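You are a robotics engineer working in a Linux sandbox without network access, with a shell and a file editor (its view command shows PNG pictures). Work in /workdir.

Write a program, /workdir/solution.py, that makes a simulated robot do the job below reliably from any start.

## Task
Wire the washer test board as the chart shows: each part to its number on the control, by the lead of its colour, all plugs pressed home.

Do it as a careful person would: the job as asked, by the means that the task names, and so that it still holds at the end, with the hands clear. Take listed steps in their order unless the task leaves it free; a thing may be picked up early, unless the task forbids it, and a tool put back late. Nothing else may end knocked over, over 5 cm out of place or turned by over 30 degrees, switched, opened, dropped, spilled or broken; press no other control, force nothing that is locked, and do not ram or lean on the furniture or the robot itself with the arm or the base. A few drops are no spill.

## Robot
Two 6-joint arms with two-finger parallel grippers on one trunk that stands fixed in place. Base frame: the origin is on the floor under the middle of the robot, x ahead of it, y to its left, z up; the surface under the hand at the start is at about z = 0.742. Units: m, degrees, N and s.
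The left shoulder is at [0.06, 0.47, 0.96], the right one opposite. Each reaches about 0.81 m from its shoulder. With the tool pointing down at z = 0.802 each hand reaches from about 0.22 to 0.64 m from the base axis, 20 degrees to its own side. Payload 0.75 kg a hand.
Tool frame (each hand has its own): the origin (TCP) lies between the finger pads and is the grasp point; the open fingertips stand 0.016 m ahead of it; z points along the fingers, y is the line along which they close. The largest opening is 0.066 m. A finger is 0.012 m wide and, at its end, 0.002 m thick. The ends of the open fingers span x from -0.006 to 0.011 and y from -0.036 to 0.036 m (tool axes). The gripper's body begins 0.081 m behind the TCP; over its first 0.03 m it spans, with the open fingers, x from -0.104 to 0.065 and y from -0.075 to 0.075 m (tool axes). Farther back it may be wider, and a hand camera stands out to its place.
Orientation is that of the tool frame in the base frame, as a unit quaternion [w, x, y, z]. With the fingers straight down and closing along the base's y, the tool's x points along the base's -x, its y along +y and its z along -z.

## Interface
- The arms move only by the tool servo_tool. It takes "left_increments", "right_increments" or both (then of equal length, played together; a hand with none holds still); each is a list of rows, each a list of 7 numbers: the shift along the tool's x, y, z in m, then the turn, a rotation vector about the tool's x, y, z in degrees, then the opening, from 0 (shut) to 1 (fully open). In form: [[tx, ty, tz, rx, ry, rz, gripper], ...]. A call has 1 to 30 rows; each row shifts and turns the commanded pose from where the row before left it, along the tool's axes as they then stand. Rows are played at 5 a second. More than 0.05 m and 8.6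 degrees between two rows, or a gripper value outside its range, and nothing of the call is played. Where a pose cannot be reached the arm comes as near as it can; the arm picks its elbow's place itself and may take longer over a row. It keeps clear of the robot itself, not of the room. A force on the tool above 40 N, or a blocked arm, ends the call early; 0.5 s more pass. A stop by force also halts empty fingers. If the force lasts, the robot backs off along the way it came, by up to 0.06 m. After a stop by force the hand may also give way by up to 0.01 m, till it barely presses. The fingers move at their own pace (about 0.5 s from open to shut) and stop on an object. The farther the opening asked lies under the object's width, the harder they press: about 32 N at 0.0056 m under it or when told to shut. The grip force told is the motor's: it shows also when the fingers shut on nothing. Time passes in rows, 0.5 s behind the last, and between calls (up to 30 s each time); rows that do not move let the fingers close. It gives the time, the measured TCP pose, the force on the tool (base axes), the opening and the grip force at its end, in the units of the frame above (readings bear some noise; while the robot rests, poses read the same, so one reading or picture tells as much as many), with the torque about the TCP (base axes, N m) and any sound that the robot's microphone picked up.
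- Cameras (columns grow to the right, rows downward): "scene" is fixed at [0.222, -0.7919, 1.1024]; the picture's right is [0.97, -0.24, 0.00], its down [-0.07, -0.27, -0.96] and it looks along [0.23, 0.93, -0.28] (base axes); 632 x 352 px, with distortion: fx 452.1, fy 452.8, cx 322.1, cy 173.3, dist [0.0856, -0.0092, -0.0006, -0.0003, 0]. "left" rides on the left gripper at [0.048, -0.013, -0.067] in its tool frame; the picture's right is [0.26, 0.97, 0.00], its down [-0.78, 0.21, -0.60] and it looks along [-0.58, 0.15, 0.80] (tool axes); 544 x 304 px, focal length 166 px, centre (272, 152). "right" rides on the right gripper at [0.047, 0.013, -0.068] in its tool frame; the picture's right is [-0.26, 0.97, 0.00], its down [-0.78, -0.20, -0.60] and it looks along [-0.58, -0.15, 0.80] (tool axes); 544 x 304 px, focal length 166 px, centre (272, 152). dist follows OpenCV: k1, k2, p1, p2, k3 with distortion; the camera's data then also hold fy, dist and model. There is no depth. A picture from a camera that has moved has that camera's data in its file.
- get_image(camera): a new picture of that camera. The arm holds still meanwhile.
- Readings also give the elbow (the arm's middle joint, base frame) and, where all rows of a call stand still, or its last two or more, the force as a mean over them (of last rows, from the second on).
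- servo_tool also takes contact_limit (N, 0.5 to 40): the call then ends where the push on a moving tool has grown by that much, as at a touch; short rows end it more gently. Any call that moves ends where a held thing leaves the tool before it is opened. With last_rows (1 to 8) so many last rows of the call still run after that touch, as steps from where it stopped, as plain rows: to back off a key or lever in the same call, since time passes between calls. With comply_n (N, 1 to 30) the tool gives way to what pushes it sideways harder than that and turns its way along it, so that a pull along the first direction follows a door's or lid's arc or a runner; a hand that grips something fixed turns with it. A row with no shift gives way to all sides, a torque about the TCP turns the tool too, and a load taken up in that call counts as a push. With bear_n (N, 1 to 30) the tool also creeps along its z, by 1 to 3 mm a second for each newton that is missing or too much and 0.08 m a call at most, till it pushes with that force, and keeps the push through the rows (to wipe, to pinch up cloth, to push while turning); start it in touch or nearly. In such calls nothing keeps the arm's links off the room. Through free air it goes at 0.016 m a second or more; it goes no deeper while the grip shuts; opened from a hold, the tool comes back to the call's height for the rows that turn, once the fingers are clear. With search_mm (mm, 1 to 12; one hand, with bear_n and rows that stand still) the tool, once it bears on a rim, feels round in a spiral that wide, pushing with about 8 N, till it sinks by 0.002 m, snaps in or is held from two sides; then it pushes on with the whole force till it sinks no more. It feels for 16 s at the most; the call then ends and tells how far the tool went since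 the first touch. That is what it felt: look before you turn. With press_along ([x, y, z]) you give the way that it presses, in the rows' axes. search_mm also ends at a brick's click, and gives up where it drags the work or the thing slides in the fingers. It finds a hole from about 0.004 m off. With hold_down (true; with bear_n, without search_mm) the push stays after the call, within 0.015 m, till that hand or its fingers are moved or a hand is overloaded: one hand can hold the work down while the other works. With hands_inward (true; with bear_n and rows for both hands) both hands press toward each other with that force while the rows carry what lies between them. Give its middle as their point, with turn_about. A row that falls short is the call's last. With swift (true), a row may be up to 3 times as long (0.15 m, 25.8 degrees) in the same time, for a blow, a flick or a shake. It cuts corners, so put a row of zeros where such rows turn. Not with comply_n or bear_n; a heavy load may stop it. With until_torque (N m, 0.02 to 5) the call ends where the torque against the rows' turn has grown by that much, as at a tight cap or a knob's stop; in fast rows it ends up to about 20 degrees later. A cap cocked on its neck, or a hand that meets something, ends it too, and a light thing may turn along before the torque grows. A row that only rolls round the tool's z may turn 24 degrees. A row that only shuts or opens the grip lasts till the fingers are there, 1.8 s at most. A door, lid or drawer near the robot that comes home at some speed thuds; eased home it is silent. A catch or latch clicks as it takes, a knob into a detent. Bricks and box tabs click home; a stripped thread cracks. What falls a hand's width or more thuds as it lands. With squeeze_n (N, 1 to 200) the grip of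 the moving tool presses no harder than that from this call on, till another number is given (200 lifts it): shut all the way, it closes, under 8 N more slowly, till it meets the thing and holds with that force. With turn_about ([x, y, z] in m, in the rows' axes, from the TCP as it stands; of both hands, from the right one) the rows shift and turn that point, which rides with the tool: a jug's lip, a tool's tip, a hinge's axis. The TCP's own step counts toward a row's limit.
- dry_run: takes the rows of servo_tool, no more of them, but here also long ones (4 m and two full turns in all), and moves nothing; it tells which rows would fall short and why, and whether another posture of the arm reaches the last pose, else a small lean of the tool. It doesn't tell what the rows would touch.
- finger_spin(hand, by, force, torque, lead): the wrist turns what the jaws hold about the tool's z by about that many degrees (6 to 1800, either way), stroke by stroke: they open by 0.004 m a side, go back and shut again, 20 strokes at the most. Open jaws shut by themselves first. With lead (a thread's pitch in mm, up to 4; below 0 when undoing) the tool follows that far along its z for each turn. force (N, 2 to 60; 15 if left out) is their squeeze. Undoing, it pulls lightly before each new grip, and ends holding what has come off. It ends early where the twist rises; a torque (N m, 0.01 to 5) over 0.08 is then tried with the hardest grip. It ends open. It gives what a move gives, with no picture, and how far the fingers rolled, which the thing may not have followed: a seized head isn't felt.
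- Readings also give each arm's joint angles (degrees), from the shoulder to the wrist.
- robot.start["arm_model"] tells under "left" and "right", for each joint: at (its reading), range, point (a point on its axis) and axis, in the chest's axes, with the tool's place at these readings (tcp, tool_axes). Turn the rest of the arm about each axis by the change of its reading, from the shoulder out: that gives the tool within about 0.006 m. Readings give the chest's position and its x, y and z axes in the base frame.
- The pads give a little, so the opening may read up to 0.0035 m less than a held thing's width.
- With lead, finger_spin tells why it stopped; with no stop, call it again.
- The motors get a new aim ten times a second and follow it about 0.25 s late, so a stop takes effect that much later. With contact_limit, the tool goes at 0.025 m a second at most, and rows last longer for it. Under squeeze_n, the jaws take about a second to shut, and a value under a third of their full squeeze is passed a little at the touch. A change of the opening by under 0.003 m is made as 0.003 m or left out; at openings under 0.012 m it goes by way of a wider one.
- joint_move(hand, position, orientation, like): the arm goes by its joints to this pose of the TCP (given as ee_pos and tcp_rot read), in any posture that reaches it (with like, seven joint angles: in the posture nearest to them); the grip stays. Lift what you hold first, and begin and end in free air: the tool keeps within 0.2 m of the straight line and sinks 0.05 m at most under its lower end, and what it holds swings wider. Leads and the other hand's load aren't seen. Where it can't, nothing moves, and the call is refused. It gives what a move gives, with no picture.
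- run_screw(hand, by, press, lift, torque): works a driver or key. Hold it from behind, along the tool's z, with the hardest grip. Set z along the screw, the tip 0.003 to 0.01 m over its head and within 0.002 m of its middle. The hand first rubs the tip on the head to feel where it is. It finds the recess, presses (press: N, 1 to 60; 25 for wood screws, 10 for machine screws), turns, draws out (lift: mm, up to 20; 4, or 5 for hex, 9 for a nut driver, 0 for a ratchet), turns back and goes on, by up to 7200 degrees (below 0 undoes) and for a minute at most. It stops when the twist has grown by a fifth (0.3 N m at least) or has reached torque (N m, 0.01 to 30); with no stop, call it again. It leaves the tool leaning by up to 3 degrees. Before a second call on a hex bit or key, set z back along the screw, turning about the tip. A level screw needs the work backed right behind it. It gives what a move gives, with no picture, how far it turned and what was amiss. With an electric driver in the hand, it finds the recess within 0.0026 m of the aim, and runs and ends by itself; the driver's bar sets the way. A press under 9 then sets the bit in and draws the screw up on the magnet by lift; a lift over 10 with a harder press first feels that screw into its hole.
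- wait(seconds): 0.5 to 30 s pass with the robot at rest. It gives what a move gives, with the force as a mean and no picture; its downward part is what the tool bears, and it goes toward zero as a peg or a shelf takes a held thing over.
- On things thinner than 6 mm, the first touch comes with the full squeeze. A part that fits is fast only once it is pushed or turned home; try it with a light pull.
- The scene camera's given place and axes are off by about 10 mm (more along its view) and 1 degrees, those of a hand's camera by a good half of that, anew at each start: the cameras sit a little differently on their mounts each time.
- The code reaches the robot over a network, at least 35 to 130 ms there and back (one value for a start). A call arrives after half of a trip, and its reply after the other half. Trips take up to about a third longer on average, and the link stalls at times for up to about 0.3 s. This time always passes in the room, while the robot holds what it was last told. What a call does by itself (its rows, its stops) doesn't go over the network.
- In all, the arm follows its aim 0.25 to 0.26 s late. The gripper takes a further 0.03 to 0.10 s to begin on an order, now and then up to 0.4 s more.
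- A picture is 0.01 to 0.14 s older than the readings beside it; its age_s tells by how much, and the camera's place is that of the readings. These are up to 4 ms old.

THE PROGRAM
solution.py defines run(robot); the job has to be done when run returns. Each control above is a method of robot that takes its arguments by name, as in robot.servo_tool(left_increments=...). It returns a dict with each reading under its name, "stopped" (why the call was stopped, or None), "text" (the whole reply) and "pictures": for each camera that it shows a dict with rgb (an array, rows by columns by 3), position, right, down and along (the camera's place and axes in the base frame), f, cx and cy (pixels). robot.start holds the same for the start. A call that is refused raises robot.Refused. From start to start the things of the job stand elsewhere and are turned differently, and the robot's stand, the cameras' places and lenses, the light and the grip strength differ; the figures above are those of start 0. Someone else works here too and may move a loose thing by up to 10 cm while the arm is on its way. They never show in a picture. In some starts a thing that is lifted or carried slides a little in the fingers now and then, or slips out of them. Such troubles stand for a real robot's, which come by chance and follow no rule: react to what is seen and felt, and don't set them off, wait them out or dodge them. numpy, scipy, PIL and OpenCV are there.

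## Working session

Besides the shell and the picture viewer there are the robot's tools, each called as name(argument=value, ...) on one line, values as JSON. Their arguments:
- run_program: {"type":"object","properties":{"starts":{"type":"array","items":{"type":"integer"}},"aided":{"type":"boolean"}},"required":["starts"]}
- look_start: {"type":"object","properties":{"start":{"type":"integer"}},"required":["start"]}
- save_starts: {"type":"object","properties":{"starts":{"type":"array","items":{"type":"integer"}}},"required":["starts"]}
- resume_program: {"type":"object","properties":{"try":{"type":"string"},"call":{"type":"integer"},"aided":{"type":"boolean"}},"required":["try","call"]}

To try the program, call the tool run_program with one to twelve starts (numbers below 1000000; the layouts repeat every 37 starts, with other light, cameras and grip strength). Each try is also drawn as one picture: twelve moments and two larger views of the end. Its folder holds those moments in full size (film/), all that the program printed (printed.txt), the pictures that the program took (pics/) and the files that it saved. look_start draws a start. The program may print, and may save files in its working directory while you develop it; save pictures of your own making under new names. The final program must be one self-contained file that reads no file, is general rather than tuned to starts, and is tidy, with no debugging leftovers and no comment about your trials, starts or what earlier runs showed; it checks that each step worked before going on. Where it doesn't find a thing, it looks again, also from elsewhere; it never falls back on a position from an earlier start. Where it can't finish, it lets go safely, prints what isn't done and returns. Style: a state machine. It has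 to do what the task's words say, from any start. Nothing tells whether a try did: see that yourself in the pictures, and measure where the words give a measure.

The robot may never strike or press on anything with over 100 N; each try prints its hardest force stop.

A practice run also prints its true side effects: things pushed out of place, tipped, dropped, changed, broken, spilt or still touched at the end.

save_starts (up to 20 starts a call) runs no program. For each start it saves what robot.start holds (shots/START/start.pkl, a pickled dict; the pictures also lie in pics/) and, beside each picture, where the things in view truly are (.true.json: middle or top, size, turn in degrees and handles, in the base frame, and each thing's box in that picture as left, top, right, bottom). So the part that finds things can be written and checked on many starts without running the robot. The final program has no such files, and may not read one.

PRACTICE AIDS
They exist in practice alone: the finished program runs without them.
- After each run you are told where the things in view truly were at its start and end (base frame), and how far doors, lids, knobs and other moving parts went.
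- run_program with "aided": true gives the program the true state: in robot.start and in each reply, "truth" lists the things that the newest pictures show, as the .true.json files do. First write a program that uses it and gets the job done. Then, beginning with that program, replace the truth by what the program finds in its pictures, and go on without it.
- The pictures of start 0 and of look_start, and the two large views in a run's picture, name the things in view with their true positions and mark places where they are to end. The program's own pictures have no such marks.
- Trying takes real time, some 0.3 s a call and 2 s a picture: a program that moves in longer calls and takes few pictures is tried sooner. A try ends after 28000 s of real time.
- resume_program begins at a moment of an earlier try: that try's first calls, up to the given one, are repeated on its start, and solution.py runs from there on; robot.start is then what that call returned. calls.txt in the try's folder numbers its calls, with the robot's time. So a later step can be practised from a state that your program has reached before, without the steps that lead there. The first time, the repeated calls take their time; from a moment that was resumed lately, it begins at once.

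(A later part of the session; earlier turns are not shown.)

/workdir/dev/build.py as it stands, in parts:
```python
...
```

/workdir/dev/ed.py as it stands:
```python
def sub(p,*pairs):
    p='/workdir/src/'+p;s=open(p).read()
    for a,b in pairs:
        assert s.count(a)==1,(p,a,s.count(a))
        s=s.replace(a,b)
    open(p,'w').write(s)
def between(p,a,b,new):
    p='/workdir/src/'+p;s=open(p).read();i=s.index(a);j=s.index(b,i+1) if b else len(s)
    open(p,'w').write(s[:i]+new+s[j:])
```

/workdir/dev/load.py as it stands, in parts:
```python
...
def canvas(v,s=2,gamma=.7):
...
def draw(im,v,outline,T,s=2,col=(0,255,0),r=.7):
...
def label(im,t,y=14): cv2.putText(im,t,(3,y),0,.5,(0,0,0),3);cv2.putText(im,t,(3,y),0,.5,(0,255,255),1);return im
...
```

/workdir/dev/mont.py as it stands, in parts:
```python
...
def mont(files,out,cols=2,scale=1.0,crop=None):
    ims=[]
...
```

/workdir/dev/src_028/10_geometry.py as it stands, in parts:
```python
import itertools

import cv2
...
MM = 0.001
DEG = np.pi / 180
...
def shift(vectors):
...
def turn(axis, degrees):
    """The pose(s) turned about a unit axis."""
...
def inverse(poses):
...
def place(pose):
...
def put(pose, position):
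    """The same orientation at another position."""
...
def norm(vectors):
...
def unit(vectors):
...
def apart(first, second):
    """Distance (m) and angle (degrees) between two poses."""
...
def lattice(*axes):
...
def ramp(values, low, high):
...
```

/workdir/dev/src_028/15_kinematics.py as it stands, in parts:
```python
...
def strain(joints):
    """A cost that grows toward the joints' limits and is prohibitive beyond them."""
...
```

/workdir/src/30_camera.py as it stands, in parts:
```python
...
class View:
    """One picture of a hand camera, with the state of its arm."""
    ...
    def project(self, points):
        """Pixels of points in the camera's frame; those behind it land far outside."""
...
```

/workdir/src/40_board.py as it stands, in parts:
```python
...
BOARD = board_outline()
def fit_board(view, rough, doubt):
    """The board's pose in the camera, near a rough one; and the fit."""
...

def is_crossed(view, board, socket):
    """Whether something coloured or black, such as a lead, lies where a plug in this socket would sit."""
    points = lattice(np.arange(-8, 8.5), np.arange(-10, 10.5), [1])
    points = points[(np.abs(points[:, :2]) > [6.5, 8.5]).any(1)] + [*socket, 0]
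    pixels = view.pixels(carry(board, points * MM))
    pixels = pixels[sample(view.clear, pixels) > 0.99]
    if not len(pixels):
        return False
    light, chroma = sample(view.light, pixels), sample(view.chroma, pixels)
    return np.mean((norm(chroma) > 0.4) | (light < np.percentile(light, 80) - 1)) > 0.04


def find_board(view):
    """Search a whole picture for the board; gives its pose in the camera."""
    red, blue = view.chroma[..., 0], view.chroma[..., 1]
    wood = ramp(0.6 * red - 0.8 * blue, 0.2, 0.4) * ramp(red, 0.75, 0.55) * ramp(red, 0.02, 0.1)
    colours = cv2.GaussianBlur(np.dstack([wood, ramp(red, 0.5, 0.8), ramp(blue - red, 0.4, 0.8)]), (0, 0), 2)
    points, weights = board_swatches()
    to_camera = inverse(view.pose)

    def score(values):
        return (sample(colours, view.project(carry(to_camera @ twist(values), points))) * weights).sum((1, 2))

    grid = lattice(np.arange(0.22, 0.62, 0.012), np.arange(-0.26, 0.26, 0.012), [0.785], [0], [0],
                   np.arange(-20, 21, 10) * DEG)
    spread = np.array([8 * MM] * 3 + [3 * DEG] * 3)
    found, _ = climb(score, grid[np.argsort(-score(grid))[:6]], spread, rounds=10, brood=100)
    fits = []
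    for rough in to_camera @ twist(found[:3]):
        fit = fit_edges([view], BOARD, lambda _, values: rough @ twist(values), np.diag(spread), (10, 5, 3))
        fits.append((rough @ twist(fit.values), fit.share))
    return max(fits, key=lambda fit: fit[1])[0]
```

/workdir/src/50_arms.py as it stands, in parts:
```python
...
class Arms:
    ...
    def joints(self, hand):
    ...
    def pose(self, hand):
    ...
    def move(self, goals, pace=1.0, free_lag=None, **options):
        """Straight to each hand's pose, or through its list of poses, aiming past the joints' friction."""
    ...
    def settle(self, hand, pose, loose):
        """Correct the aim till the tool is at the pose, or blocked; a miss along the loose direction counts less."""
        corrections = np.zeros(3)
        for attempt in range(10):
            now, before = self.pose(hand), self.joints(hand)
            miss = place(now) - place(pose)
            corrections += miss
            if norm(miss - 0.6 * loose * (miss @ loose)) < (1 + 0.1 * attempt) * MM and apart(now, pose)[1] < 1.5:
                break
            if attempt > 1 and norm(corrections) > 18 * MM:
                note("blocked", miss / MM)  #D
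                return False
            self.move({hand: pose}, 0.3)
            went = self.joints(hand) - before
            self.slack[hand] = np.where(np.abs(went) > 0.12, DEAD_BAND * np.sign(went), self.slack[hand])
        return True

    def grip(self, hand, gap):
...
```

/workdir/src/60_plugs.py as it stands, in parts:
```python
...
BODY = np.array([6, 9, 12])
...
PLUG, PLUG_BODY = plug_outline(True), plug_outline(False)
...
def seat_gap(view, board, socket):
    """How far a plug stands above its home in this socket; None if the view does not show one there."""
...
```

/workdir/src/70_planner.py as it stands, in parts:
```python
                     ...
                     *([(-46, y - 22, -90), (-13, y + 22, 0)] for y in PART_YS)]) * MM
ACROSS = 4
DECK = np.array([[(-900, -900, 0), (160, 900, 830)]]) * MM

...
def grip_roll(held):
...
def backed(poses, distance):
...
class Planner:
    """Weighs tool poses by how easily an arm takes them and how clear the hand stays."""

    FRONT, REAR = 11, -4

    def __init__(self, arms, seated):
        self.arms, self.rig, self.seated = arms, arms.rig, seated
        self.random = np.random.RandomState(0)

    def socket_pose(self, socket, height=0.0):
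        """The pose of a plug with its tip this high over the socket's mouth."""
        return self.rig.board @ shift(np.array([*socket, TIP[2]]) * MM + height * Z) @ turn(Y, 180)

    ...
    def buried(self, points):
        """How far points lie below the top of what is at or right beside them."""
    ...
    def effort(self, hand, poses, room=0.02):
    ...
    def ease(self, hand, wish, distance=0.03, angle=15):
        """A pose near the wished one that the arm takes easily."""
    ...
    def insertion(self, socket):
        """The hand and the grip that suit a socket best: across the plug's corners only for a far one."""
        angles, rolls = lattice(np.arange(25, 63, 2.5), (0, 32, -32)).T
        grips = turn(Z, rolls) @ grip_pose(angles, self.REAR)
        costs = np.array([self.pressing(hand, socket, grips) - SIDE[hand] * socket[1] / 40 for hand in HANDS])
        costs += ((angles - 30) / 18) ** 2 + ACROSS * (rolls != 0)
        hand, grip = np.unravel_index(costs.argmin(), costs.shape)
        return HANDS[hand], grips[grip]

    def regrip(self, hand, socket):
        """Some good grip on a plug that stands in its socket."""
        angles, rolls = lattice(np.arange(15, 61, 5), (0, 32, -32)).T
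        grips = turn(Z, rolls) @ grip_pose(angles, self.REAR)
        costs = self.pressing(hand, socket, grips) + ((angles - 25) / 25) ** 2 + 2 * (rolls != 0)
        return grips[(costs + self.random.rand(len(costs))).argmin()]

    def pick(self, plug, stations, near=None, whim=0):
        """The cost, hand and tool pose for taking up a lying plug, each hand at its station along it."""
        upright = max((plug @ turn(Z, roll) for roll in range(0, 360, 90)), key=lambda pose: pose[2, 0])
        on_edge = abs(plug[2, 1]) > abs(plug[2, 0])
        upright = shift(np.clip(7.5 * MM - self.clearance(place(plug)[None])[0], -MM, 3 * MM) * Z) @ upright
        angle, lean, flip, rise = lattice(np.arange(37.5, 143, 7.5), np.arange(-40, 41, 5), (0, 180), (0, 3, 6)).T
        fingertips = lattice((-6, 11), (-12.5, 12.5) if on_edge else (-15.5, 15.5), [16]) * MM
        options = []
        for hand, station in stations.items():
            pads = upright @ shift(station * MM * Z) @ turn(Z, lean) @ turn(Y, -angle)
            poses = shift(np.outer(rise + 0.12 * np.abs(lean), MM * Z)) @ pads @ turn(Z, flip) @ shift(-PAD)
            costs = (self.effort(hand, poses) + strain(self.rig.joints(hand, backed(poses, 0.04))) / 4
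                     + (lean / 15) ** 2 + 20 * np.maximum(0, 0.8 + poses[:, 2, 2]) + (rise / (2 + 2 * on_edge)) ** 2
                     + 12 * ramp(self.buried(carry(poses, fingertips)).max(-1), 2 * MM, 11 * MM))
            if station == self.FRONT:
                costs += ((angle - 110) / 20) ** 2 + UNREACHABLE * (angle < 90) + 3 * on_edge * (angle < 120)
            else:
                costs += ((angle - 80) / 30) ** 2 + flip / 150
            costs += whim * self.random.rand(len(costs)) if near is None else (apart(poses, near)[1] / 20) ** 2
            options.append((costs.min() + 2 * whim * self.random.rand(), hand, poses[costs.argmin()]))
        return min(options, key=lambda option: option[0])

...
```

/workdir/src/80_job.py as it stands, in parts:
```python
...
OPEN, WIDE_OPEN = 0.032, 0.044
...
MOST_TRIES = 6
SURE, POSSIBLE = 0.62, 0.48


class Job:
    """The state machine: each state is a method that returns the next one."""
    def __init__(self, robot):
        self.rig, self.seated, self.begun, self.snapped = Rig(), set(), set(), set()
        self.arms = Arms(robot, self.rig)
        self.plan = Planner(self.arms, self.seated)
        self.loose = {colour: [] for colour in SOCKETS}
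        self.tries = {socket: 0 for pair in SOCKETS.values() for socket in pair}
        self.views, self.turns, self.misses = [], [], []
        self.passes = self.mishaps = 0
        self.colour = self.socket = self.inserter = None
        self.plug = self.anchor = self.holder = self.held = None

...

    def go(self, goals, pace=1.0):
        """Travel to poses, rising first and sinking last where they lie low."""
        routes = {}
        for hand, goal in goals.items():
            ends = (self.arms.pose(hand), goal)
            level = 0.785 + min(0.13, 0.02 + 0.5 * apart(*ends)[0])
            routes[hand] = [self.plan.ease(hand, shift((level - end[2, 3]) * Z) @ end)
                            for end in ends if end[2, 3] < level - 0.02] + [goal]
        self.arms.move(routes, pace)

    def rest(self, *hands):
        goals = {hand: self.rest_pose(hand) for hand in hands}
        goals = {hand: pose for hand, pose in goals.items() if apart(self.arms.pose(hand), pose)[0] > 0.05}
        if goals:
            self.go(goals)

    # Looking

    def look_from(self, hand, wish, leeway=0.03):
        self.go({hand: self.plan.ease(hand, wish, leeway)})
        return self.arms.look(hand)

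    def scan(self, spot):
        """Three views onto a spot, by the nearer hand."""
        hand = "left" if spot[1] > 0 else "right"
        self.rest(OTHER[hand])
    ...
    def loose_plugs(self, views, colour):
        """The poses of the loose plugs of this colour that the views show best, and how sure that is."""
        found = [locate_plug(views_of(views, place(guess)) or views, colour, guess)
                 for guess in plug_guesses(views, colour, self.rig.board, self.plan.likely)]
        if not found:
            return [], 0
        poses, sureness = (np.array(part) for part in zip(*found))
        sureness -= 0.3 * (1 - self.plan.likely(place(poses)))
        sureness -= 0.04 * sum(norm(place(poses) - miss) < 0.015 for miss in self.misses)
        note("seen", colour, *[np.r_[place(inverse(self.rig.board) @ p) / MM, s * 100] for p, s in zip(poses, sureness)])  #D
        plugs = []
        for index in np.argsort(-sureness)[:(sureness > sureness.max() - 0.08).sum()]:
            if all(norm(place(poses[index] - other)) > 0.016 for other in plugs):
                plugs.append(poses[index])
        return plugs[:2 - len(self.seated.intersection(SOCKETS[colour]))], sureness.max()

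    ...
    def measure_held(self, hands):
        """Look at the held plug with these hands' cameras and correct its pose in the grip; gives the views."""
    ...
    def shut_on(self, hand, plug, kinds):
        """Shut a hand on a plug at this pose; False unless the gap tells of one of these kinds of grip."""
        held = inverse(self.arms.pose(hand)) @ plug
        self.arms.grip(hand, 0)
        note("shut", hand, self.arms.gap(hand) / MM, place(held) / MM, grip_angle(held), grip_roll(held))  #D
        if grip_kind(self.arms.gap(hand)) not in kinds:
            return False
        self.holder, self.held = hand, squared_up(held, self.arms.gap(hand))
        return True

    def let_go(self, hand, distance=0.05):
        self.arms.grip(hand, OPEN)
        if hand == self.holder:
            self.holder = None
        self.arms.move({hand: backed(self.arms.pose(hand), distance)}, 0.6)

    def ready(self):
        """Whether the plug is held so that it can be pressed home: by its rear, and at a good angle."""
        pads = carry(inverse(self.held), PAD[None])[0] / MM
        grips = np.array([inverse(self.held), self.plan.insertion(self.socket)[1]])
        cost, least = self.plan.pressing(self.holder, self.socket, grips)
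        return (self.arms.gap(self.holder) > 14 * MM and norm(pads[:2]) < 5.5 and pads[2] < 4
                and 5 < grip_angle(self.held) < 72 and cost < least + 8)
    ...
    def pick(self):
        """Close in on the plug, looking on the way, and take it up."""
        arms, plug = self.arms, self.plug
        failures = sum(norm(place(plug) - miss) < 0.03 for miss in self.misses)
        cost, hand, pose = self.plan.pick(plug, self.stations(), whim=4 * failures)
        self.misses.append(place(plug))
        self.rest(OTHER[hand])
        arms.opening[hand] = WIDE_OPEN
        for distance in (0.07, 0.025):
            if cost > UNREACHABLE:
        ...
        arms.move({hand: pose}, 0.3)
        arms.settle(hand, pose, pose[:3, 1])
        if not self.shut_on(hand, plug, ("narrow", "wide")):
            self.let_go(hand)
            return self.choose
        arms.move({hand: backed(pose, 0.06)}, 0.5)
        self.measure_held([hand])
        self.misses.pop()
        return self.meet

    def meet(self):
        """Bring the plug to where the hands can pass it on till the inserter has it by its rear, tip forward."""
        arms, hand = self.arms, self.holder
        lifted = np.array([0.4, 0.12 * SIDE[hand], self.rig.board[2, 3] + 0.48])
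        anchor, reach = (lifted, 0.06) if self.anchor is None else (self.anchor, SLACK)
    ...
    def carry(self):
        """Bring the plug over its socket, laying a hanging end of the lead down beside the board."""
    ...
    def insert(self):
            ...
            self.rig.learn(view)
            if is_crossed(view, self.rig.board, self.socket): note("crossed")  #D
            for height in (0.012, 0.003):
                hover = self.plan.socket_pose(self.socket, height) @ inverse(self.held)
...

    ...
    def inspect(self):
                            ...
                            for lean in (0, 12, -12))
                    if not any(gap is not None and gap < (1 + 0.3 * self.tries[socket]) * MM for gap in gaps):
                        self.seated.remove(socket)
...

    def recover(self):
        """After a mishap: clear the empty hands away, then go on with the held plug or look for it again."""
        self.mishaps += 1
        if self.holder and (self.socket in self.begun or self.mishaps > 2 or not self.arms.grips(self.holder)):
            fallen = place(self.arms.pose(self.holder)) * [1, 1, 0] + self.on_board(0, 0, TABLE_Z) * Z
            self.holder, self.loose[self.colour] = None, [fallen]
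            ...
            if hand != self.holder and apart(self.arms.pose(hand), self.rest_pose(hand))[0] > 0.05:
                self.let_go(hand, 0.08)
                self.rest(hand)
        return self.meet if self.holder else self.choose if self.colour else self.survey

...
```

```bash
cd /workdir; cat > dev/t_seat3.py <<'E'
exec(open('/workdir/dev/load.py').read())
out=[]
note=lambda *a:out.append(a)
D=pickle.load(open('/tmp/seat.pkl','rb'));R=[];ims=[]
for run,i,st,s,vv,B,t in D:
    v=View.__new__(View);vars(v).update(vv)
    if t is None: continue
    seat_gap(v,B,s);g0=out[-1][2:]
    b,f=fit_board(v,inverse(v.pose)@B,1);seat_gap(v,v.pose@b,s);g1=out[-1][2:]
    eye=place(inverse(B)@v.pose)/MM-[*s,12]
    R.append((st=='inspect',s[0]>0,t-51.5,*g0,*g1,norm(eye),np.arcsin(unit(eye)[2])/DEG))
    if g1[0]-t+51.5>1.3 and len(ims)<12 and g1[1]>.42:
        im=canvas(v,6);T=b@shift(np.array([*s,12])*MM);draw(im,v,PLUG_BODY,T,6,r=1);draw(im,v,BOARD,b,6,(255,0,255),1)
        c=(v.project(place(T)[None])[0]*6).astype(int);im=np.pad(im,((200,200),(200,200),(0,0)))[c[1]:c[1]+400,c[0]+50:c[0]+350];ims.append(label(im,'%s %d %.1f %.1f'%(run[9:],i,g1[0],t-51.5)))
R=np.array(R)
for a in (0,1):
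    for b in (0,1):
        m=(R[:,0]==a)&(R[:,1]==b)&(R[:,4]>.42);print('insp' if a else 'check','C' if b else 'P',m.sum(),*[np.percentile(x[m],[0,16,50,84,100]).round(1) for x in (R[:,3]-R[:,2],R[:,5]-R[:,2],R[:,2],R[:,8])])
if ims: mont(ims,'view/a.png',4)
E
python3 dev/t_seat3.py
```

```text
check P 41 [-0.7 -0.4 -0.   0.9  1.4] [-0.7 -0.2  0.4  0.9  1.8] [-0.5 -0.5  0.5  0.5  4.5] [24.  30.  34.8 38.3 53.6]
check C 41 [-6.6 -0.8 -0.5  0.2  1.4] [-6.9 -0.6 -0.2  0.5  2.1] [-0.5 -0.1  0.5  1.1  5.5] [-6.  19.8 27.7 35.4 41.1]
insp P 73 [-0.8  0.   0.7  1.4  1.9] [-0.4  0.9  1.3  1.7  2.5] [-0.5  0.   0.5  0.5  1.5] [44.1 47.6 50.5 52.6 55.4]
insp C 56 [-2.2 -1.3 -0.5  0.3  3. ] [-2.2 -0.5  1.   1.9  2.8] [-0.5  0.5  0.5  0.5  4.5] [27.8 38.3 45.2 51.4 56.2]
```

View /workdir/view/a.png

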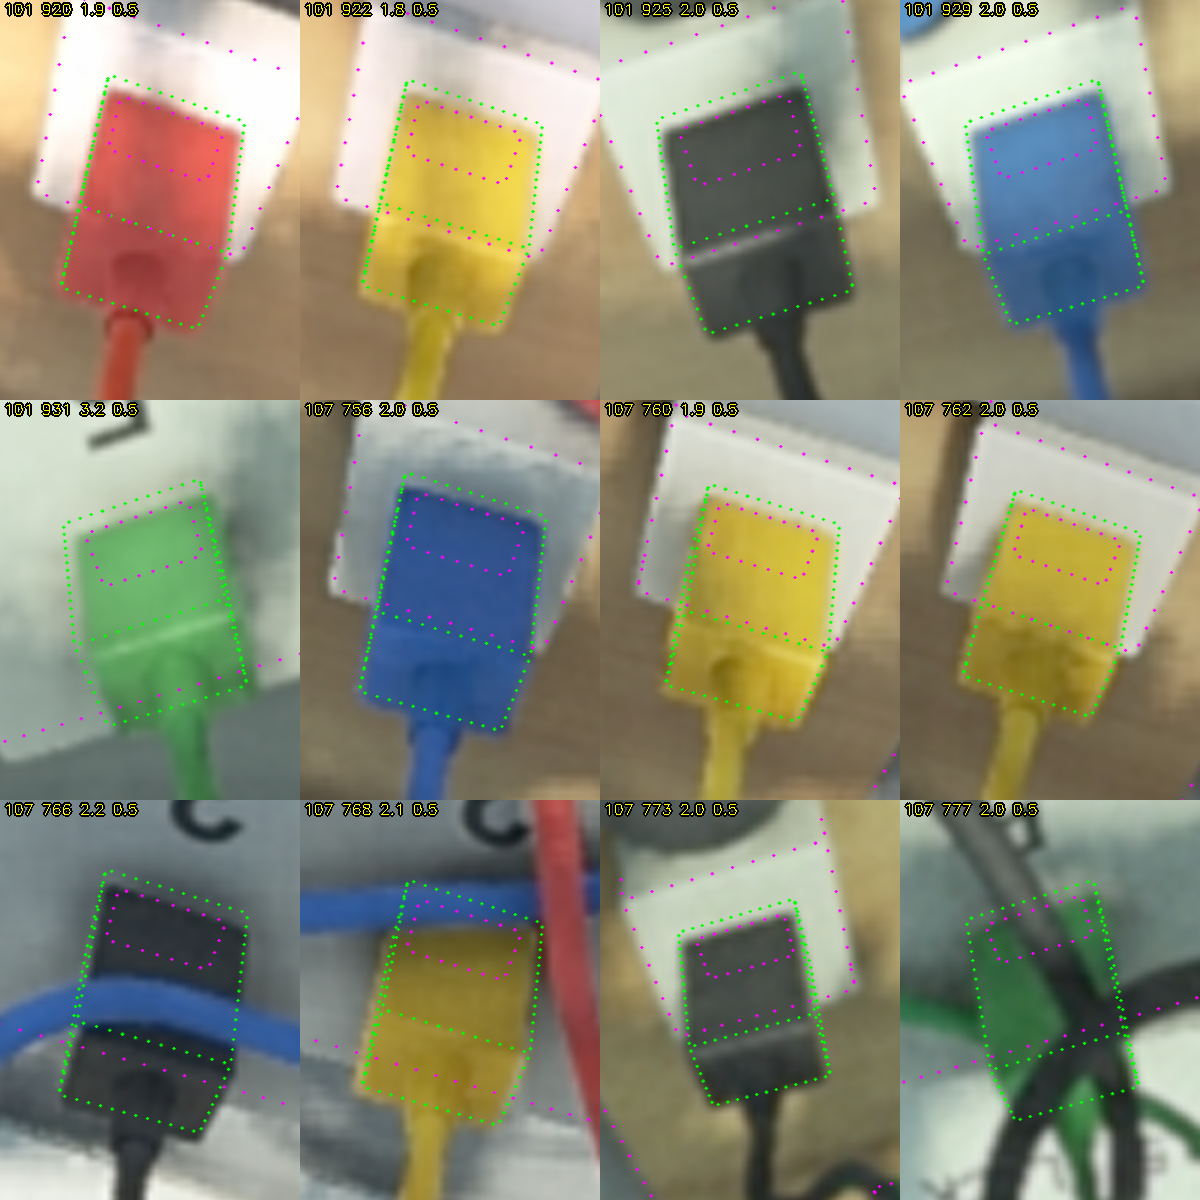

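```bash
cd /workdir; cp -r src dev/src_040; cat > /tmp/e.py <<'E'
exec(open('/workdir/dev/ed.py').read())
sub('10_geometry.py',("import itertools\n","import contextlib\nimport itertools\n"))
between('40_board.py','def is_crossed','def find_board','')
sub('50_arms.py',("if attempt > 1 and norm(corrections) > 18 * MM:","if norm(miss) > 9 * MM or norm(corrections) > 18 * MM:"))
sub('70_planner.py',("ACROSS = 4\n",""),
 ("    FRONT, REAR = 11, -4\n","    # Where the pads take a plug (mm along it), and the cost of the weaker grip across its corners.\n    FRONT, REAR, ACROSS = 11, -4, 6.5\n"),
 ("+ ACROSS * (rolls != 0)","+ self.ACROSS * (rolls != 0)"),
 ("lattice(np.arange(15, 61, 5), (0, 32, -32)).T","lattice(np.arange(15, 63, 2.5), (0, 32, -32)).T"),
 ("+ 2 * (rolls != 0)","+ self.ACROSS * (rolls != 0)"),
 ("        fingertips = lattice((-6, 11), (-12.5, 12.5) if on_edge else (-15.5, 15.5), [16]) * MM\n",
  "        height, width = BODY[[1, 0]] if on_edge else BODY[:2]\n        fingertips = lattice((-6, 11), (-width - 6.5, width + 6.5), [16]) * MM\n"),
 ("            costs = (self.effort(hand, poses) + strain(self.rig.joints(hand, backed(poses, 0.04))) / 4\n",
  "            top_edges = carry(inverse(poses) @ upright, lattice([height], (-width, width), [station]) * MM)\n            costs = (self.effort(hand, poses) + strain(self.rig.joints(hand, backed(poses, 0.04))) / 4\n"),
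 ("                     + 12 * ramp(self.buried(carry(poses, fingertips)).max(-1), 2 * MM, 11 * MM))\n",
  "                     + 12 * ramp(self.buried(carry(poses, fingertips)).max(-1), 2 * MM, 11 * MM)\n                     + 12 * ramp(top_edges[..., 2].max(-1), 11 * MM, 18 * MM))\n"))
sub('80_job.py',
 ("SURE, POSSIBLE = 0.62, 0.48\n","SURE, POSSIBLE = 0.62, 0.48\n# Ways for a hand to leave the work: a step ahead and to the left, a yaw, and a raising of the fingers.\nEXITS = ((0, 0, 0, 0), (0.04, 0, 0, 30), (0, 0.07, 0, 0), (0, -0.07, 0, 0), (0, 0, 50, 0), (0, 0, -50, 0))\n"),
 ("        self.views, self.turns, self.misses = [], [], []\n","        self.views, self.turns, self.misses, self.low = [], [], [], {}\n"),
 ("(sureness > sureness.max() - 0.08).sum()","(sureness > min(SURE, sureness.max()) - 0.08).sum()"),
 ("""    def let_go(self, hand, distance=0.05):
        self.arms.grip(hand, OPEN)
        if hand == self.holder:
            self.holder = None
        self.arms.move({hand: backed(self.arms.pose(hand), distance)}, 0.6)
""","""    def let_go(self, hand, distance=0.05):
        \"\"\"Open a hand and take it away: backward in free air, upward from the work.\"\"\"
        self.arms.grip(hand, max(OPEN, self.arms.opening[hand]))
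        if hand == self.holder:
            self.holder = None
        pose = self.arms.pose(hand)
        if pose[2, 3] > self.rig.board[2, 3] + 0.06:
            self.arms.move({hand: backed(pose, distance)}, 0.6)
        else:
            self.low[hand] = pose
            self.withdraw(hand, EXITS)
"""),
 ("    # Looking\n","""    def withdraw(self, hand, exits):
        \"\"\"Rise gently from the work; where a lead has caught on the hand, sink back and slip out another way.\"\"\"
        low = self.low[hand]
        for x, y, yaw, tilt in exits:
            dodge = put(turn(Z, yaw) @ low @ turn(Y, -tilt), place(low) + [x, y, 0.04])
            route = [low, *(self.plan.ease(hand, shift(rise * Z) @ dodge, 0.003, 5) for rise in (0, 0.13))]
            with contextlib.suppress(Mishap):
                self.arms.move({hand: route}, 0.5, contact_limit=20)
                break
            note("snagged", x, y, yaw, tilt, place(self.arms.pose(hand) - low) / MM)  #D

    # Looking
"""),
 ("""        arms.settle(hand, pose, pose[:3, 1])
        if not self.shut_on(hand, plug, ("narrow", "wide")):
            self.let_go(hand)
            return self.choose
""","""        arms.settle(hand, pose, pose[:3, 1])
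        askew = 8 < abs(grip_roll(inverse(pose) @ plug)) < 75
        if place(inverse(arms.pose(hand)) @ pose)[2] > 6 * MM:
            note("spread")  #D
            arms.grip(hand, 0.055)  # pushes aside the neighbour that a finger has come down on
        elif self.shut_on(hand, plug, ["narrow", "wide"] + ["across"] * int(askew)):
            return self.lift
        self.let_go(hand)
        return self.choose

    def lift(self):
        \"\"\"Raise the plug and see how it sits between the fingers.\"\"\"
"""),
 ("""        arms.move({hand: backed(pose, 0.06)}, 0.5)
        self.measure_held([hand])
""","""        self.arms.move({self.holder: backed(self.arms.pose(self.holder), 0.06)}, 0.5)
        self.measure_held([self.holder])
"""),
 ("looking on the way, and take it up.","looking on the way, and grip it."),
 ("gap < (1 + 0.3 * self.tries[socket]) * MM","gap < (1.8 + 0.2 * self.tries[socket]) * MM"),
 ("""                self.let_go(hand, 0.08)
                self.rest(hand)
""","""                if self.mishaps > 1 and hand in self.low and apart(self.arms.pose(hand), self.low[hand])[0] < 0.3:
                    self.withdraw(hand, self.plan.random.permutation(EXITS[1:]))
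                self.let_go(hand, 0.08)
                self.rest(hand)
"""))
E
python3 /tmp/e.py; grep -h blocked runs/028_*/trace.txt runs/033_*/trace.txt | cut -c1-80 | head -30
```

```text
315 t530 blocked [-0.7 -4.1 9.0]
186 t280 blocked [1.2 0.3 1.7]
571 t909 blocked [-0.1 1.4 -3.8]
278 t487 blocked [0.2 -1.0 -1.9]
382 t640 blocked [-4.4 -9.3 1.0]
391 t647 blocked [-1.7 -2.1 0.2]
401 t655 blocked [-2.6 -2.3 4.5]
411 t663 blocked [-0.6 -1.5 -0.5]
423 t682 blocked [-1.9 -5.6 -0.4]
586 t977 blocked [-0.5 -2.5 -0.8]
655 t1075 blocked [-1.3 -5.5 -0.2]
928 t1479 blocked [-16.3 -8.9 -2.5]
943 t1499 blocked [-22 -28 -38]
950 t1504 blocked [-24 -39 -39]
957 t1510 blocked [-24 -35 -45]
964 t1516 blocked [-22 -33 -49]
1025 t1618 blocked [-1.3 -2.4 -3.8]
1040 t1651 blocked [-3.0 -0.6 -1.5]
474 t847 blocked [3.2 -0.1 4.1]
220 t352 blocked [0.7 -3.5 6.3]
237 t371 blocked [1.0 -3.8 6.1]
352 t563 blocked [1.2 -0.5 3.4]
814 t1266 blocked [3.4 2.4 6.4]
831 t1289 blocked [3.3 1.1 6.2]
910 t1426 blocked [3.0 1.6 4.1]
85 t138 blocked [0.8 0.6 2.0]
696 t1046 blocked [1.6 -1.0 1.9]
849 t1244 blocked [1.7 -1.4 1.6]
```

```bash
cd /workdir; cat > /tmp/e.py <<'E'
exec(open('/workdir/dev/ed.py').read())
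sub('80_job.py',
("""                if self.mishaps > 1 and hand in self.low and apart(self.arms.pose(hand), self.low[hand])[0] < 0.3:
""","""                if hand in stop and hand in self.low and self.aloft(hand):
"""),
("""        self.mishaps += 1
        if self.holder and""","""        self.mishaps += 1
        stop = self.arms.reply["stopped"] or ""
        if self.holder and"""),
("""        pose = self.arms.pose(hand)
        if pose[2, 3] > self.rig.board[2, 3] + 0.06:
            self.arms.move({hand: backed(pose, distance)}, 0.6)
        else:
            self.low[hand] = pose
""","""        if self.aloft(hand):
            self.arms.move({hand: backed(self.arms.pose(hand), distance)}, 0.6)
        else:
            self.low[hand] = self.arms.pose(hand)
"""),
("""    def go(self, goals""","""    def aloft(self, hand):
        return self.arms.pose(hand)[2, 3] > self.rig.board[2, 3] + 0.05

    def go(self, goals"""),
("""        self.arms.grip(hand, 0)
""","""        self.arms.grip(hand, 0)
        self.low.clear()
"""),
("""            if is_crossed(view, self.rig.board, self.socket): note("crossed")  #D
""",""))
E
python3 /tmp/e.py; python3 dev/build.py --debug
```

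```text
1617 lines
```

run_program(starts=[133,146,117,128,138,132,112,115], aided=true)

```text
start 133: the program ran to its end; ended at 1728 s after 1069 calls; force stops 2, the hardest at 62 N; side effects: none; picture: runs/041_start133/film.png
truly, at the start (base frame, m): yellow lead middle [0.487, 0.471, 0.746]; yellow plug middle [0.526, 0.373, 0.748], turned -147.0 degrees; yellow plug middle [0.567, 0.4, 0.748], turned -142.0 degrees; red lead middle [0.416, -0.291, 0.744]; red plug middle [0.43, -0.187, 0.748], turned -21.0 degrees; red plug middle [0.475, -0.204, 0.748], turned -21.0 degrees; blue lead middle [0.261, 0.421, 0.744]; blue plug middle [0.314, 0.329, 0.748], turned -137.0 degrees; blue plug middle [0.349, 0.361, 0.748], turned -137.0 degrees; green lead middle [0.638, -0.241, 0.744]; green plug middle [0.626, -0.136, 0.748], turned -7.0 degrees; green plug middle [0.674, -0.142, 0.748], turned -7.0 degrees; black lead middle [0.459, 0.484, 0.746]; black plug middle [0.417, 0.386, 0.748], turned 168.0 degrees; black plug middle [0.458, 0.379, 0.748], turned 165.0 degrees
truly, at the end (base frame, m): yellow lead middle [0.494, 0.17, 0.862]; yellow plug middle [0.567, 0.17, 0.8], turned -83.0 degrees; yellow plug middle [0.424, 0.243, 0.8], turned 97.0 degrees; red lead middle [0.498, 0.173, 0.805]; red plug middle [0.561, 0.221, 0.799], turned 96.0 degrees; red plug middle [0.432, 0.172, 0.799], turned -82.0 degrees; blue lead middle [0.531, 0.118, 0.81]; blue plug middle [0.58, 0.066, 0.799], turned -83.0 degrees; blue plug middle [0.441, 0.101, 0.799], turned 96.0 degrees; green lead middle [0.548, -0.001, 0.794]; green plug middle [0.45, 0.029, 0.799], turned 97.0 degrees; green plug middle [0.641, 0.002, 0.753], turned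 -56.0 degrees; black lead middle [0.514, 0.054, 0.818]; black plug middle [0.575, 0.118, 0.8], turned 97.0 degrees; black plug middle [0.458, -0.042, 0.799], turned -84.0 degrees
In find: stopped in row 6 (left hand): the arm was blocked; the commanded pose is now the measured one
Not done: the green lead is not plugged into control 5.
real 2556 s, cpu 155 s, pics 353

start 146: the program ran to its end; ended at 1123 s after 651 calls; force stops 0; side effects: none; picture: runs/041_start146/film.png
truly, at the start (base frame, m): yellow lead middle [0.618, 0.386, 0.742]; yellow plug middle [0.572, 0.29, 0.745], turned 168.0 degrees; yellow plug middle [0.619, 0.28, 0.745], turned 168.0 degrees; red lead middle [0.442, -0.328, 0.742]; red plug middle [0.416, -0.226, 0.745], turned 1.0 degrees; red plug middle [0.464, -0.225, 0.745], turned 1.0 degrees; blue lead middle [0.412, 0.378, 0.743]; blue plug middle [0.353, 0.296, 0.745], turned 159.0 degrees; blue plug middle [0.37, 0.281, 0.745], turned 146.0 degrees; green lead middle [0.557, -0.35, 0.742]; green plug middle [0.546, -0.245, 0.745], turned -7.0 degrees; green plug middle [0.594, -0.251, 0.745], turned -7.0 degrees; black lead middle [0.463, 0.363, 0.743]; black plug middle [0.439, 0.259, 0.745], turned 180.0 degrees; black plug middle [0.484, 0.259, 0.745], turned -180.0 degrees
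truly, at the end (base frame, m): yellow lead middle [0.51, 0.114, 0.828]; yellow plug middle [0.441, 0.145, 0.797], turned 92.0 degrees; yellow plug middle [0.577, 0.057, 0.797], turned 92.0 degrees; red lead middle [0.506, 0.058, 0.812]; red plug middle [0.443, 0.073, 0.797], turned -87.0 degrees; red plug middle [0.576, 0.11, 0.797], turned -88.0 degrees; blue lead middle [0.511, -0.039, 0.803]; blue plug middle [0.581, -0.046, 0.797], turned -88.0 degrees; blue plug middle [0.445, 0.001, 0.797], turned -89.0 degrees; green lead middle [0.535, -0.116, 0.798]; green plug middle [0.448, -0.071, 0.797], turned 92.0 degrees; green plug middle [0.582, -0.098, 0.797], turned -88.0 degrees; black lead middle [0.546, -0.076, 0.825]; black plug middle [0.578, 0.006, 0.797], turned 92.0 degrees; black plug middle [0.45, -0.142, 0.797], turned -88.0 degrees
real 1839 s, cpu 109 s, pics 187

start 117: the program ran to its end; ended at 1329 s after 740 calls; force stops 1, the hardest at 40 N; side effects: none; picture: runs/041_start117/film.png
truly, at the start (base frame, m): yellow lead middle [0.657, 0.336, 0.733]; yellow plug middle [0.623, 0.236, 0.736], turned 174.0 degrees; yellow plug middle [0.671, 0.231, 0.736], turned 174.0 degrees; red lead middle [0.314, -0.378, 0.733]; red plug middle [0.334, -0.274, 0.736], turned -24.0 degrees; red plug middle [0.377, -0.293, 0.736], turned -24.0 degrees; blue lead middle [0.514, 0.386, 0.733]; blue plug middle [0.464, 0.292, 0.736], turned 165.0 degrees; blue plug middle [0.511, 0.28, 0.736], turned 165.0 degrees; green lead middle [0.539, -0.375, 0.733]; green plug middle [0.566, -0.272, 0.736], turned -28.0 degrees; green plug middle [0.608, -0.295, 0.736], turned -28.0 degrees; black lead middle [0.493, 0.31, 0.739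]; black plug middle [0.477, 0.208, 0.736], turned -177.0 degrees; black plug middle [0.525, 0.21, 0.736], turned -177.0 degrees
truly, at the end (base frame, m): yellow lead middle [0.551, 0.109, 0.823]; yellow plug middle [0.458, 0.119, 0.788], turned 85.0 degrees; yellow plug middle [0.585, 0.018, 0.788], turned -93.0 degrees; red lead middle [0.527, 0.02, 0.8]; red plug middle [0.589, 0.07, 0.788], turned 86.0 degrees; red plug middle [0.453, 0.047, 0.788], turned -92.0 degrees; blue lead middle [0.503, -0.11, 0.827]; blue plug middle [0.448, -0.025, 0.788], turned -93.0 degrees; blue plug middle [0.578, -0.086, 0.788], turned -95.0 degrees; green lead middle [0.53, -0.143, 0.797]; green plug middle [0.443, -0.096, 0.788], turned 86.0 degrees; green plug middle [0.574, -0.138, 0.788], turned 85.0 degrees; black lead middle [0.499, -0.099, 0.825]; black plug middle [0.437, -0.168, 0.788], turned -94.0 degrees; black plug middle [0.582, -0.034, 0.788], turned 86.0 degrees
In lift: stopped in row 4 (left hand): the held thing left the tool; the commanded pose is now the measured one
real 2246 s, cpu 113 s, pics 204

start 128: the program ran to its end; ended at 2058 s after 1138 calls; force stops 3, the hardest at 52 N; side effects: none; picture: runs/041_start128/film.png
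truly, at the start (base frame, m): yellow lead middle [0.609, 0.254, 0.751]; yellow plug middle [0.604, 0.148, 0.754], turned -169.0 degrees; yellow plug middle [0.651, 0.157, 0.754], turned -169.0 degrees; red lead middle [0.4, -0.405, 0.752]; red plug middle [0.341, -0.315, 0.754], turned 19.0 degrees; red plug middle [0.388, -0.302, 0.754], turned 22.0 degrees; blue lead middle [0.386, 0.299, 0.751]; blue plug middle [0.347, 0.2, 0.754], turned 172.0 degrees; blue plug middle [0.395, 0.194, 0.754], turned 172.0 degrees; green lead middle [0.443, -0.446, 0.752]; green plug middle [0.471, -0.344, 0.755], turned -27.0 degrees; green plug middle [0.509, -0.365, 0.754], turned -26.0 degrees; black lead middle [0.524, 0.252, 0.751]; black plug middle [0.49, 0.152, 0.754], turned 174.0 degrees; black plug middle [0.537, 0.147, 0.754], turned 174.0 degrees
truly, at the end (base frame, m): yellow lead middle [0.533, 0.037, 0.819]; yellow plug middle [0.442, 0.075, 0.806], turned 81.0 degrees; yellow plug middle [0.565, -0.032, 0.806], turned 83.0 degrees; red lead middle [0.55, 0.002, 0.821]; red plug middle [0.434, 0.003, 0.806], turned 82.0 degrees; red plug middle [0.572, 0.019, 0.806], turned 83.0 degrees; blue lead middle [0.525, -0.074, 0.831]; blue plug middle [0.553, -0.136, 0.806], turned -97.0 degrees; blue plug middle [0.426, -0.068, 0.806], turned -98.0 degrees; green lead middle [0.528, -0.155, 0.824]; green plug middle [0.418, -0.14, 0.806], turned 85.0 degrees; black lead middle [0.504, -0.162, 0.889]; black plug middle [0.41, -0.212, 0.806], turned -97.0 degrees; black plug middle [0.558, -0.084, 0.806], turned -97.0 degrees
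In pick: stopped in row 1 (right hand): the force on the tool passed its limit at 42 N (the readings are from after the stop); the commanded pose is now the measured one
In hand_over: the other hand got no hold of the plug
In hand_over: a pose was out of reach
real 4107 s, cpu 136 s, pics 302

start 138: the program ran to its end; ended at 2205 s after 1370 calls; force stops 1, the hardest at 40 N; side effects: none; picture: runs/041_start138/film.png
truly, at the start (base frame, m): yellow lead middle [0.66, 0.229, 0.741]; yellow plug middle [0.609, 0.136, 0.745], turned 164.0 degrees; yellow plug middle [0.655, 0.123, 0.745], turned 164.0 degrees; red lead middle [0.285, -0.392, 0.741]; red plug middle [0.291, -0.286, 0.745], turned -16.0 degrees; red plug middle [0.337, -0.3, 0.745], turned -16.0 degrees; blue lead middle [0.391, 0.264, 0.741]; blue plug middle [0.367, 0.16, 0.745], turned -179.0 degrees; blue plug middle [0.415, 0.161, 0.745], turned -179.0 degrees; green lead middle [0.417, -0.422, 0.741]; green plug middle [0.426, -0.317, 0.745], turned -18.0 degrees; green plug middle [0.472, -0.332, 0.745], turned -18.0 degrees; black lead middle [0.545, 0.256, 0.741]; black plug middle [0.488, 0.166, 0.745], turned 160.0 degrees; black plug middle [0.533, 0.15, 0.745], turned 160.0 degrees; folded yellow t-shirt middle [0.599, 0.809, 0.769], turned -95.0 degrees
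truly, at the end (base frame, m): yellow lead middle [0.473, 0.012, 0.804]; yellow plug middle [0.457, 0.059, 0.796], turned 85.0 degrees; yellow plug middle [0.52, -0.047, 0.762], turned -46.0 degrees; red lead middle [0.529, 0.045, 0.802]; red plug middle [0.449, -0.013, 0.796], turned -96.0 degrees; red plug middle [0.586, 0.004, 0.796], turned -96.0 degrees; blue lead middle [0.539, -0.078, 0.819]; blue plug middle [0.568, -0.151, 0.796], turned -97.0 degrees; blue plug middle [0.441, -0.085, 0.796], turned -98.0 degrees; green lead middle [0.536, -0.149, 0.818]; green plug middle [0.562, -0.203, 0.796], turned 85.0 degrees; green plug middle [0.433, -0.156, 0.796], turned 85.0 degrees; black lead middle [0.516, -0.174, 0.814]; black plug middle [0.425, -0.228, 0.796], turned -97.0 degrees; black plug middle [0.575, -0.099, 0.796], turned -97.0 degrees
In hand_over: the other hand got no hold of the plug
In hand_over: the other hand got no hold of the plug
In hand_over: the other hand got no hold of the plug
In find: a pose was out of reach
In pick: stopped in row 1 (right hand): the force on the tool passed its limit at 40 N (the readings are from after the stop); the commanded pose is now the measured one
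Not done: the yellow lead is not plugged into control 2.
real 3367 s, cpu 205 s, pics 472

start 132: the program ran to its end; ended at 1265 s after 790 calls; force stops 0; side effects: none; picture: runs/041_start132/film.png
truly, at the start (base frame, m): yellow lead middle [0.661, 0.303, 0.741]; yellow plug middle [0.657, 0.197, 0.744], turned -169.0 degrees; yellow plug middle [0.704, 0.206, 0.744], turned -169.0 degrees; red lead middle [0.41, -0.407, 0.741]; red plug middle [0.364, -0.312, 0.744], turned 12.0 degrees; red plug middle [0.411, -0.302, 0.744], turned 12.0 degrees; blue lead middle [0.351, 0.303, 0.741]; blue plug middle [0.363, 0.197, 0.744], turned -160.0 degrees; blue plug middle [0.408, 0.213, 0.744], turned -160.0 degrees; green lead middle [0.635, -0.39, 0.741]; green plug middle [0.577, -0.301, 0.744], turned 20.0 degrees; green plug middle [0.622, -0.285, 0.744], turned 20.0 degrees; black lead middle [0.556, 0.299, 0.741]; black plug middle [0.509, 0.204, 0.744], turned 167.0 degrees; black plug middle [0.556, 0.193, 0.744], turned 167.0 degrees
truly, at the end (base frame, m): yellow lead middle [0.556, 0.091, 0.845]; yellow plug middle [0.465, 0.107, 0.796], turned 83.0 degrees; yellow plug middle [0.587, 0.0, 0.796], turned -97.0 degrees; red lead middle [0.514, 0.016, 0.813]; red plug middle [0.457, 0.036, 0.796], turned -97.0 degrees; red plug middle [0.594, 0.052, 0.796], turned -97.0 degrees; blue lead middle [0.546, -0.045, 0.81]; blue plug middle [0.448, -0.036, 0.796], turned 82.0 degrees; blue plug middle [0.575, -0.104, 0.796], turned -98.0 degrees; green lead middle [0.525, -0.155, 0.802]; green plug middle [0.439, -0.107, 0.796], turned 84.0 degrees; green plug middle [0.568, -0.155, 0.796], turned 83.0 degrees; black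 lead middle [0.51, -0.122, 0.838]; black plug middle [0.431, -0.179, 0.796], turned -97.0 degrees; black plug middle [0.58, -0.053, 0.797], turned -97.0 degrees
real 2132 s, cpu 144 s, pics 255

start 112: the program ran to its end; ended at 1101 s after 613 calls; force stops 0; side effects: none; picture: runs/041_start112/film.png
truly, at the start (base frame, m): yellow lead middle [0.626, 0.429, 0.745]; yellow plug middle [0.578, 0.335, 0.748], turned 166.0 degrees; yellow plug middle [0.625, 0.324, 0.748], turned 166.0 degrees; red lead middle [0.43, -0.321, 0.745]; red plug middle [0.426, -0.216, 0.748], turned -11.0 degrees; red plug middle [0.473, -0.225, 0.748], turned -11.0 degrees; blue lead middle [0.4, 0.426, 0.745]; blue plug middle [0.356, 0.329, 0.748], turned 169.0 degrees; blue plug middle [0.404, 0.32, 0.748], turned 169.0 degrees; green lead middle [0.56, -0.347, 0.745]; green plug middle [0.549, -0.242, 0.748], turned -7.0 degrees; green plug middle [0.597, -0.248, 0.748], turned -7.0 degrees; black lead middle [0.487, 0.439, 0.745]; black plug middle [0.471, 0.334, 0.748], turned -176.0 degrees; black plug middle [0.519, 0.338, 0.748], turned -176.0 degrees
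truly, at the end (base frame, m): yellow lead middle [0.555, 0.173, 0.836]; yellow plug middle [0.451, 0.186, 0.8], turned 95.0 degrees; yellow plug middle [0.594, 0.107, 0.8], turned 97.0 degrees; red lead middle [0.528, 0.166, 0.806]; red plug middle [0.588, 0.159, 0.8], turned 97.0 degrees; red plug middle [0.458, 0.114, 0.8], turned -85.0 degrees; blue lead middle [0.548, 0.048, 0.806]; blue plug middle [0.604, 0.004, 0.801], turned -84.0 degrees; blue plug middle [0.465, 0.042, 0.8], turned 97.0 degrees; green lead middle [0.559, -0.071, 0.801]; green plug middle [0.472, -0.03, 0.8], turned 95.0 degrees; green plug middle [0.609, -0.048, 0.8], turned -84.0 degrees; black lead middle [0.529, -0.002, 0.826]; black plug middle [0.599, 0.055, 0.801], turned -84.0 degrees; black plug middle [0.48, -0.101, 0.8], turned -85.0 degrees
real 1841 s, cpu 92 s, pics 170

start 115: the program ran to its end; ended at 1491 s after 826 calls; force stops 2, the hardest at 40 N; side effects: none; picture: runs/041_start115/film.png
truly, at the start (base frame, m): yellow lead middle [0.625, 0.301, 0.75]; yellow plug middle [0.631, 0.196, 0.753], turned -164.0 degrees; yellow plug middle [0.677, 0.209, 0.753], turned -164.0 degrees; red lead middle [0.336, -0.324, 0.75]; red plug middle [0.331, -0.219, 0.753], turned -11.0 degrees; red plug middle [0.379, -0.228, 0.753], turned -11.0 degrees; blue lead middle [0.358, 0.382, 0.75]; blue plug middle [0.287, 0.303, 0.753], turned 151.0 degrees; blue plug middle [0.329, 0.28, 0.753], turned 151.0 degrees; green lead middle [0.558, -0.359, 0.75]; green plug middle [0.504, -0.268, 0.753], turned 18.0 degrees; green plug middle [0.55, -0.253, 0.753], turned 18.0 degrees; black lead middle [0.46, 0.38, 0.75]; black plug middle [0.404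, 0.29, 0.753], turned 161.0 degrees; black plug middle [0.449, 0.275, 0.753], turned 161.0 degrees
truly, at the end (base frame, m): yellow lead middle [0.505, 0.145, 0.817]; yellow plug middle [0.405, 0.171, 0.805], turned 91.0 degrees; yellow plug middle [0.54, 0.081, 0.805], turned 91.0 degrees; red lead middle [0.483, 0.07, 0.824]; red plug middle [0.539, 0.134, 0.806], turned 91.0 degrees; red plug middle [0.406, 0.099, 0.805], turned -88.0 degrees; blue lead middle [0.468, -0.015, 0.816]; blue plug middle [0.406, 0.027, 0.805], turned 91.0 degrees; blue plug middle [0.542, -0.023, 0.805], turned -90.0 degrees; green lead middle [0.518, -0.048, 0.821]; green plug middle [0.542, -0.075, 0.805], turned 92.0 degrees; green plug middle [0.408, -0.045, 0.805], turned 92.0 degrees; black lead middle [0.476, -0.031, 0.824]; black plug middle [0.541, 0.029, 0.805], turned 91.0 degrees; black plug middle [0.409, -0.117, 0.805], turned -89.0 degrees
real 2787 s, cpu 123 s, pics 221
```

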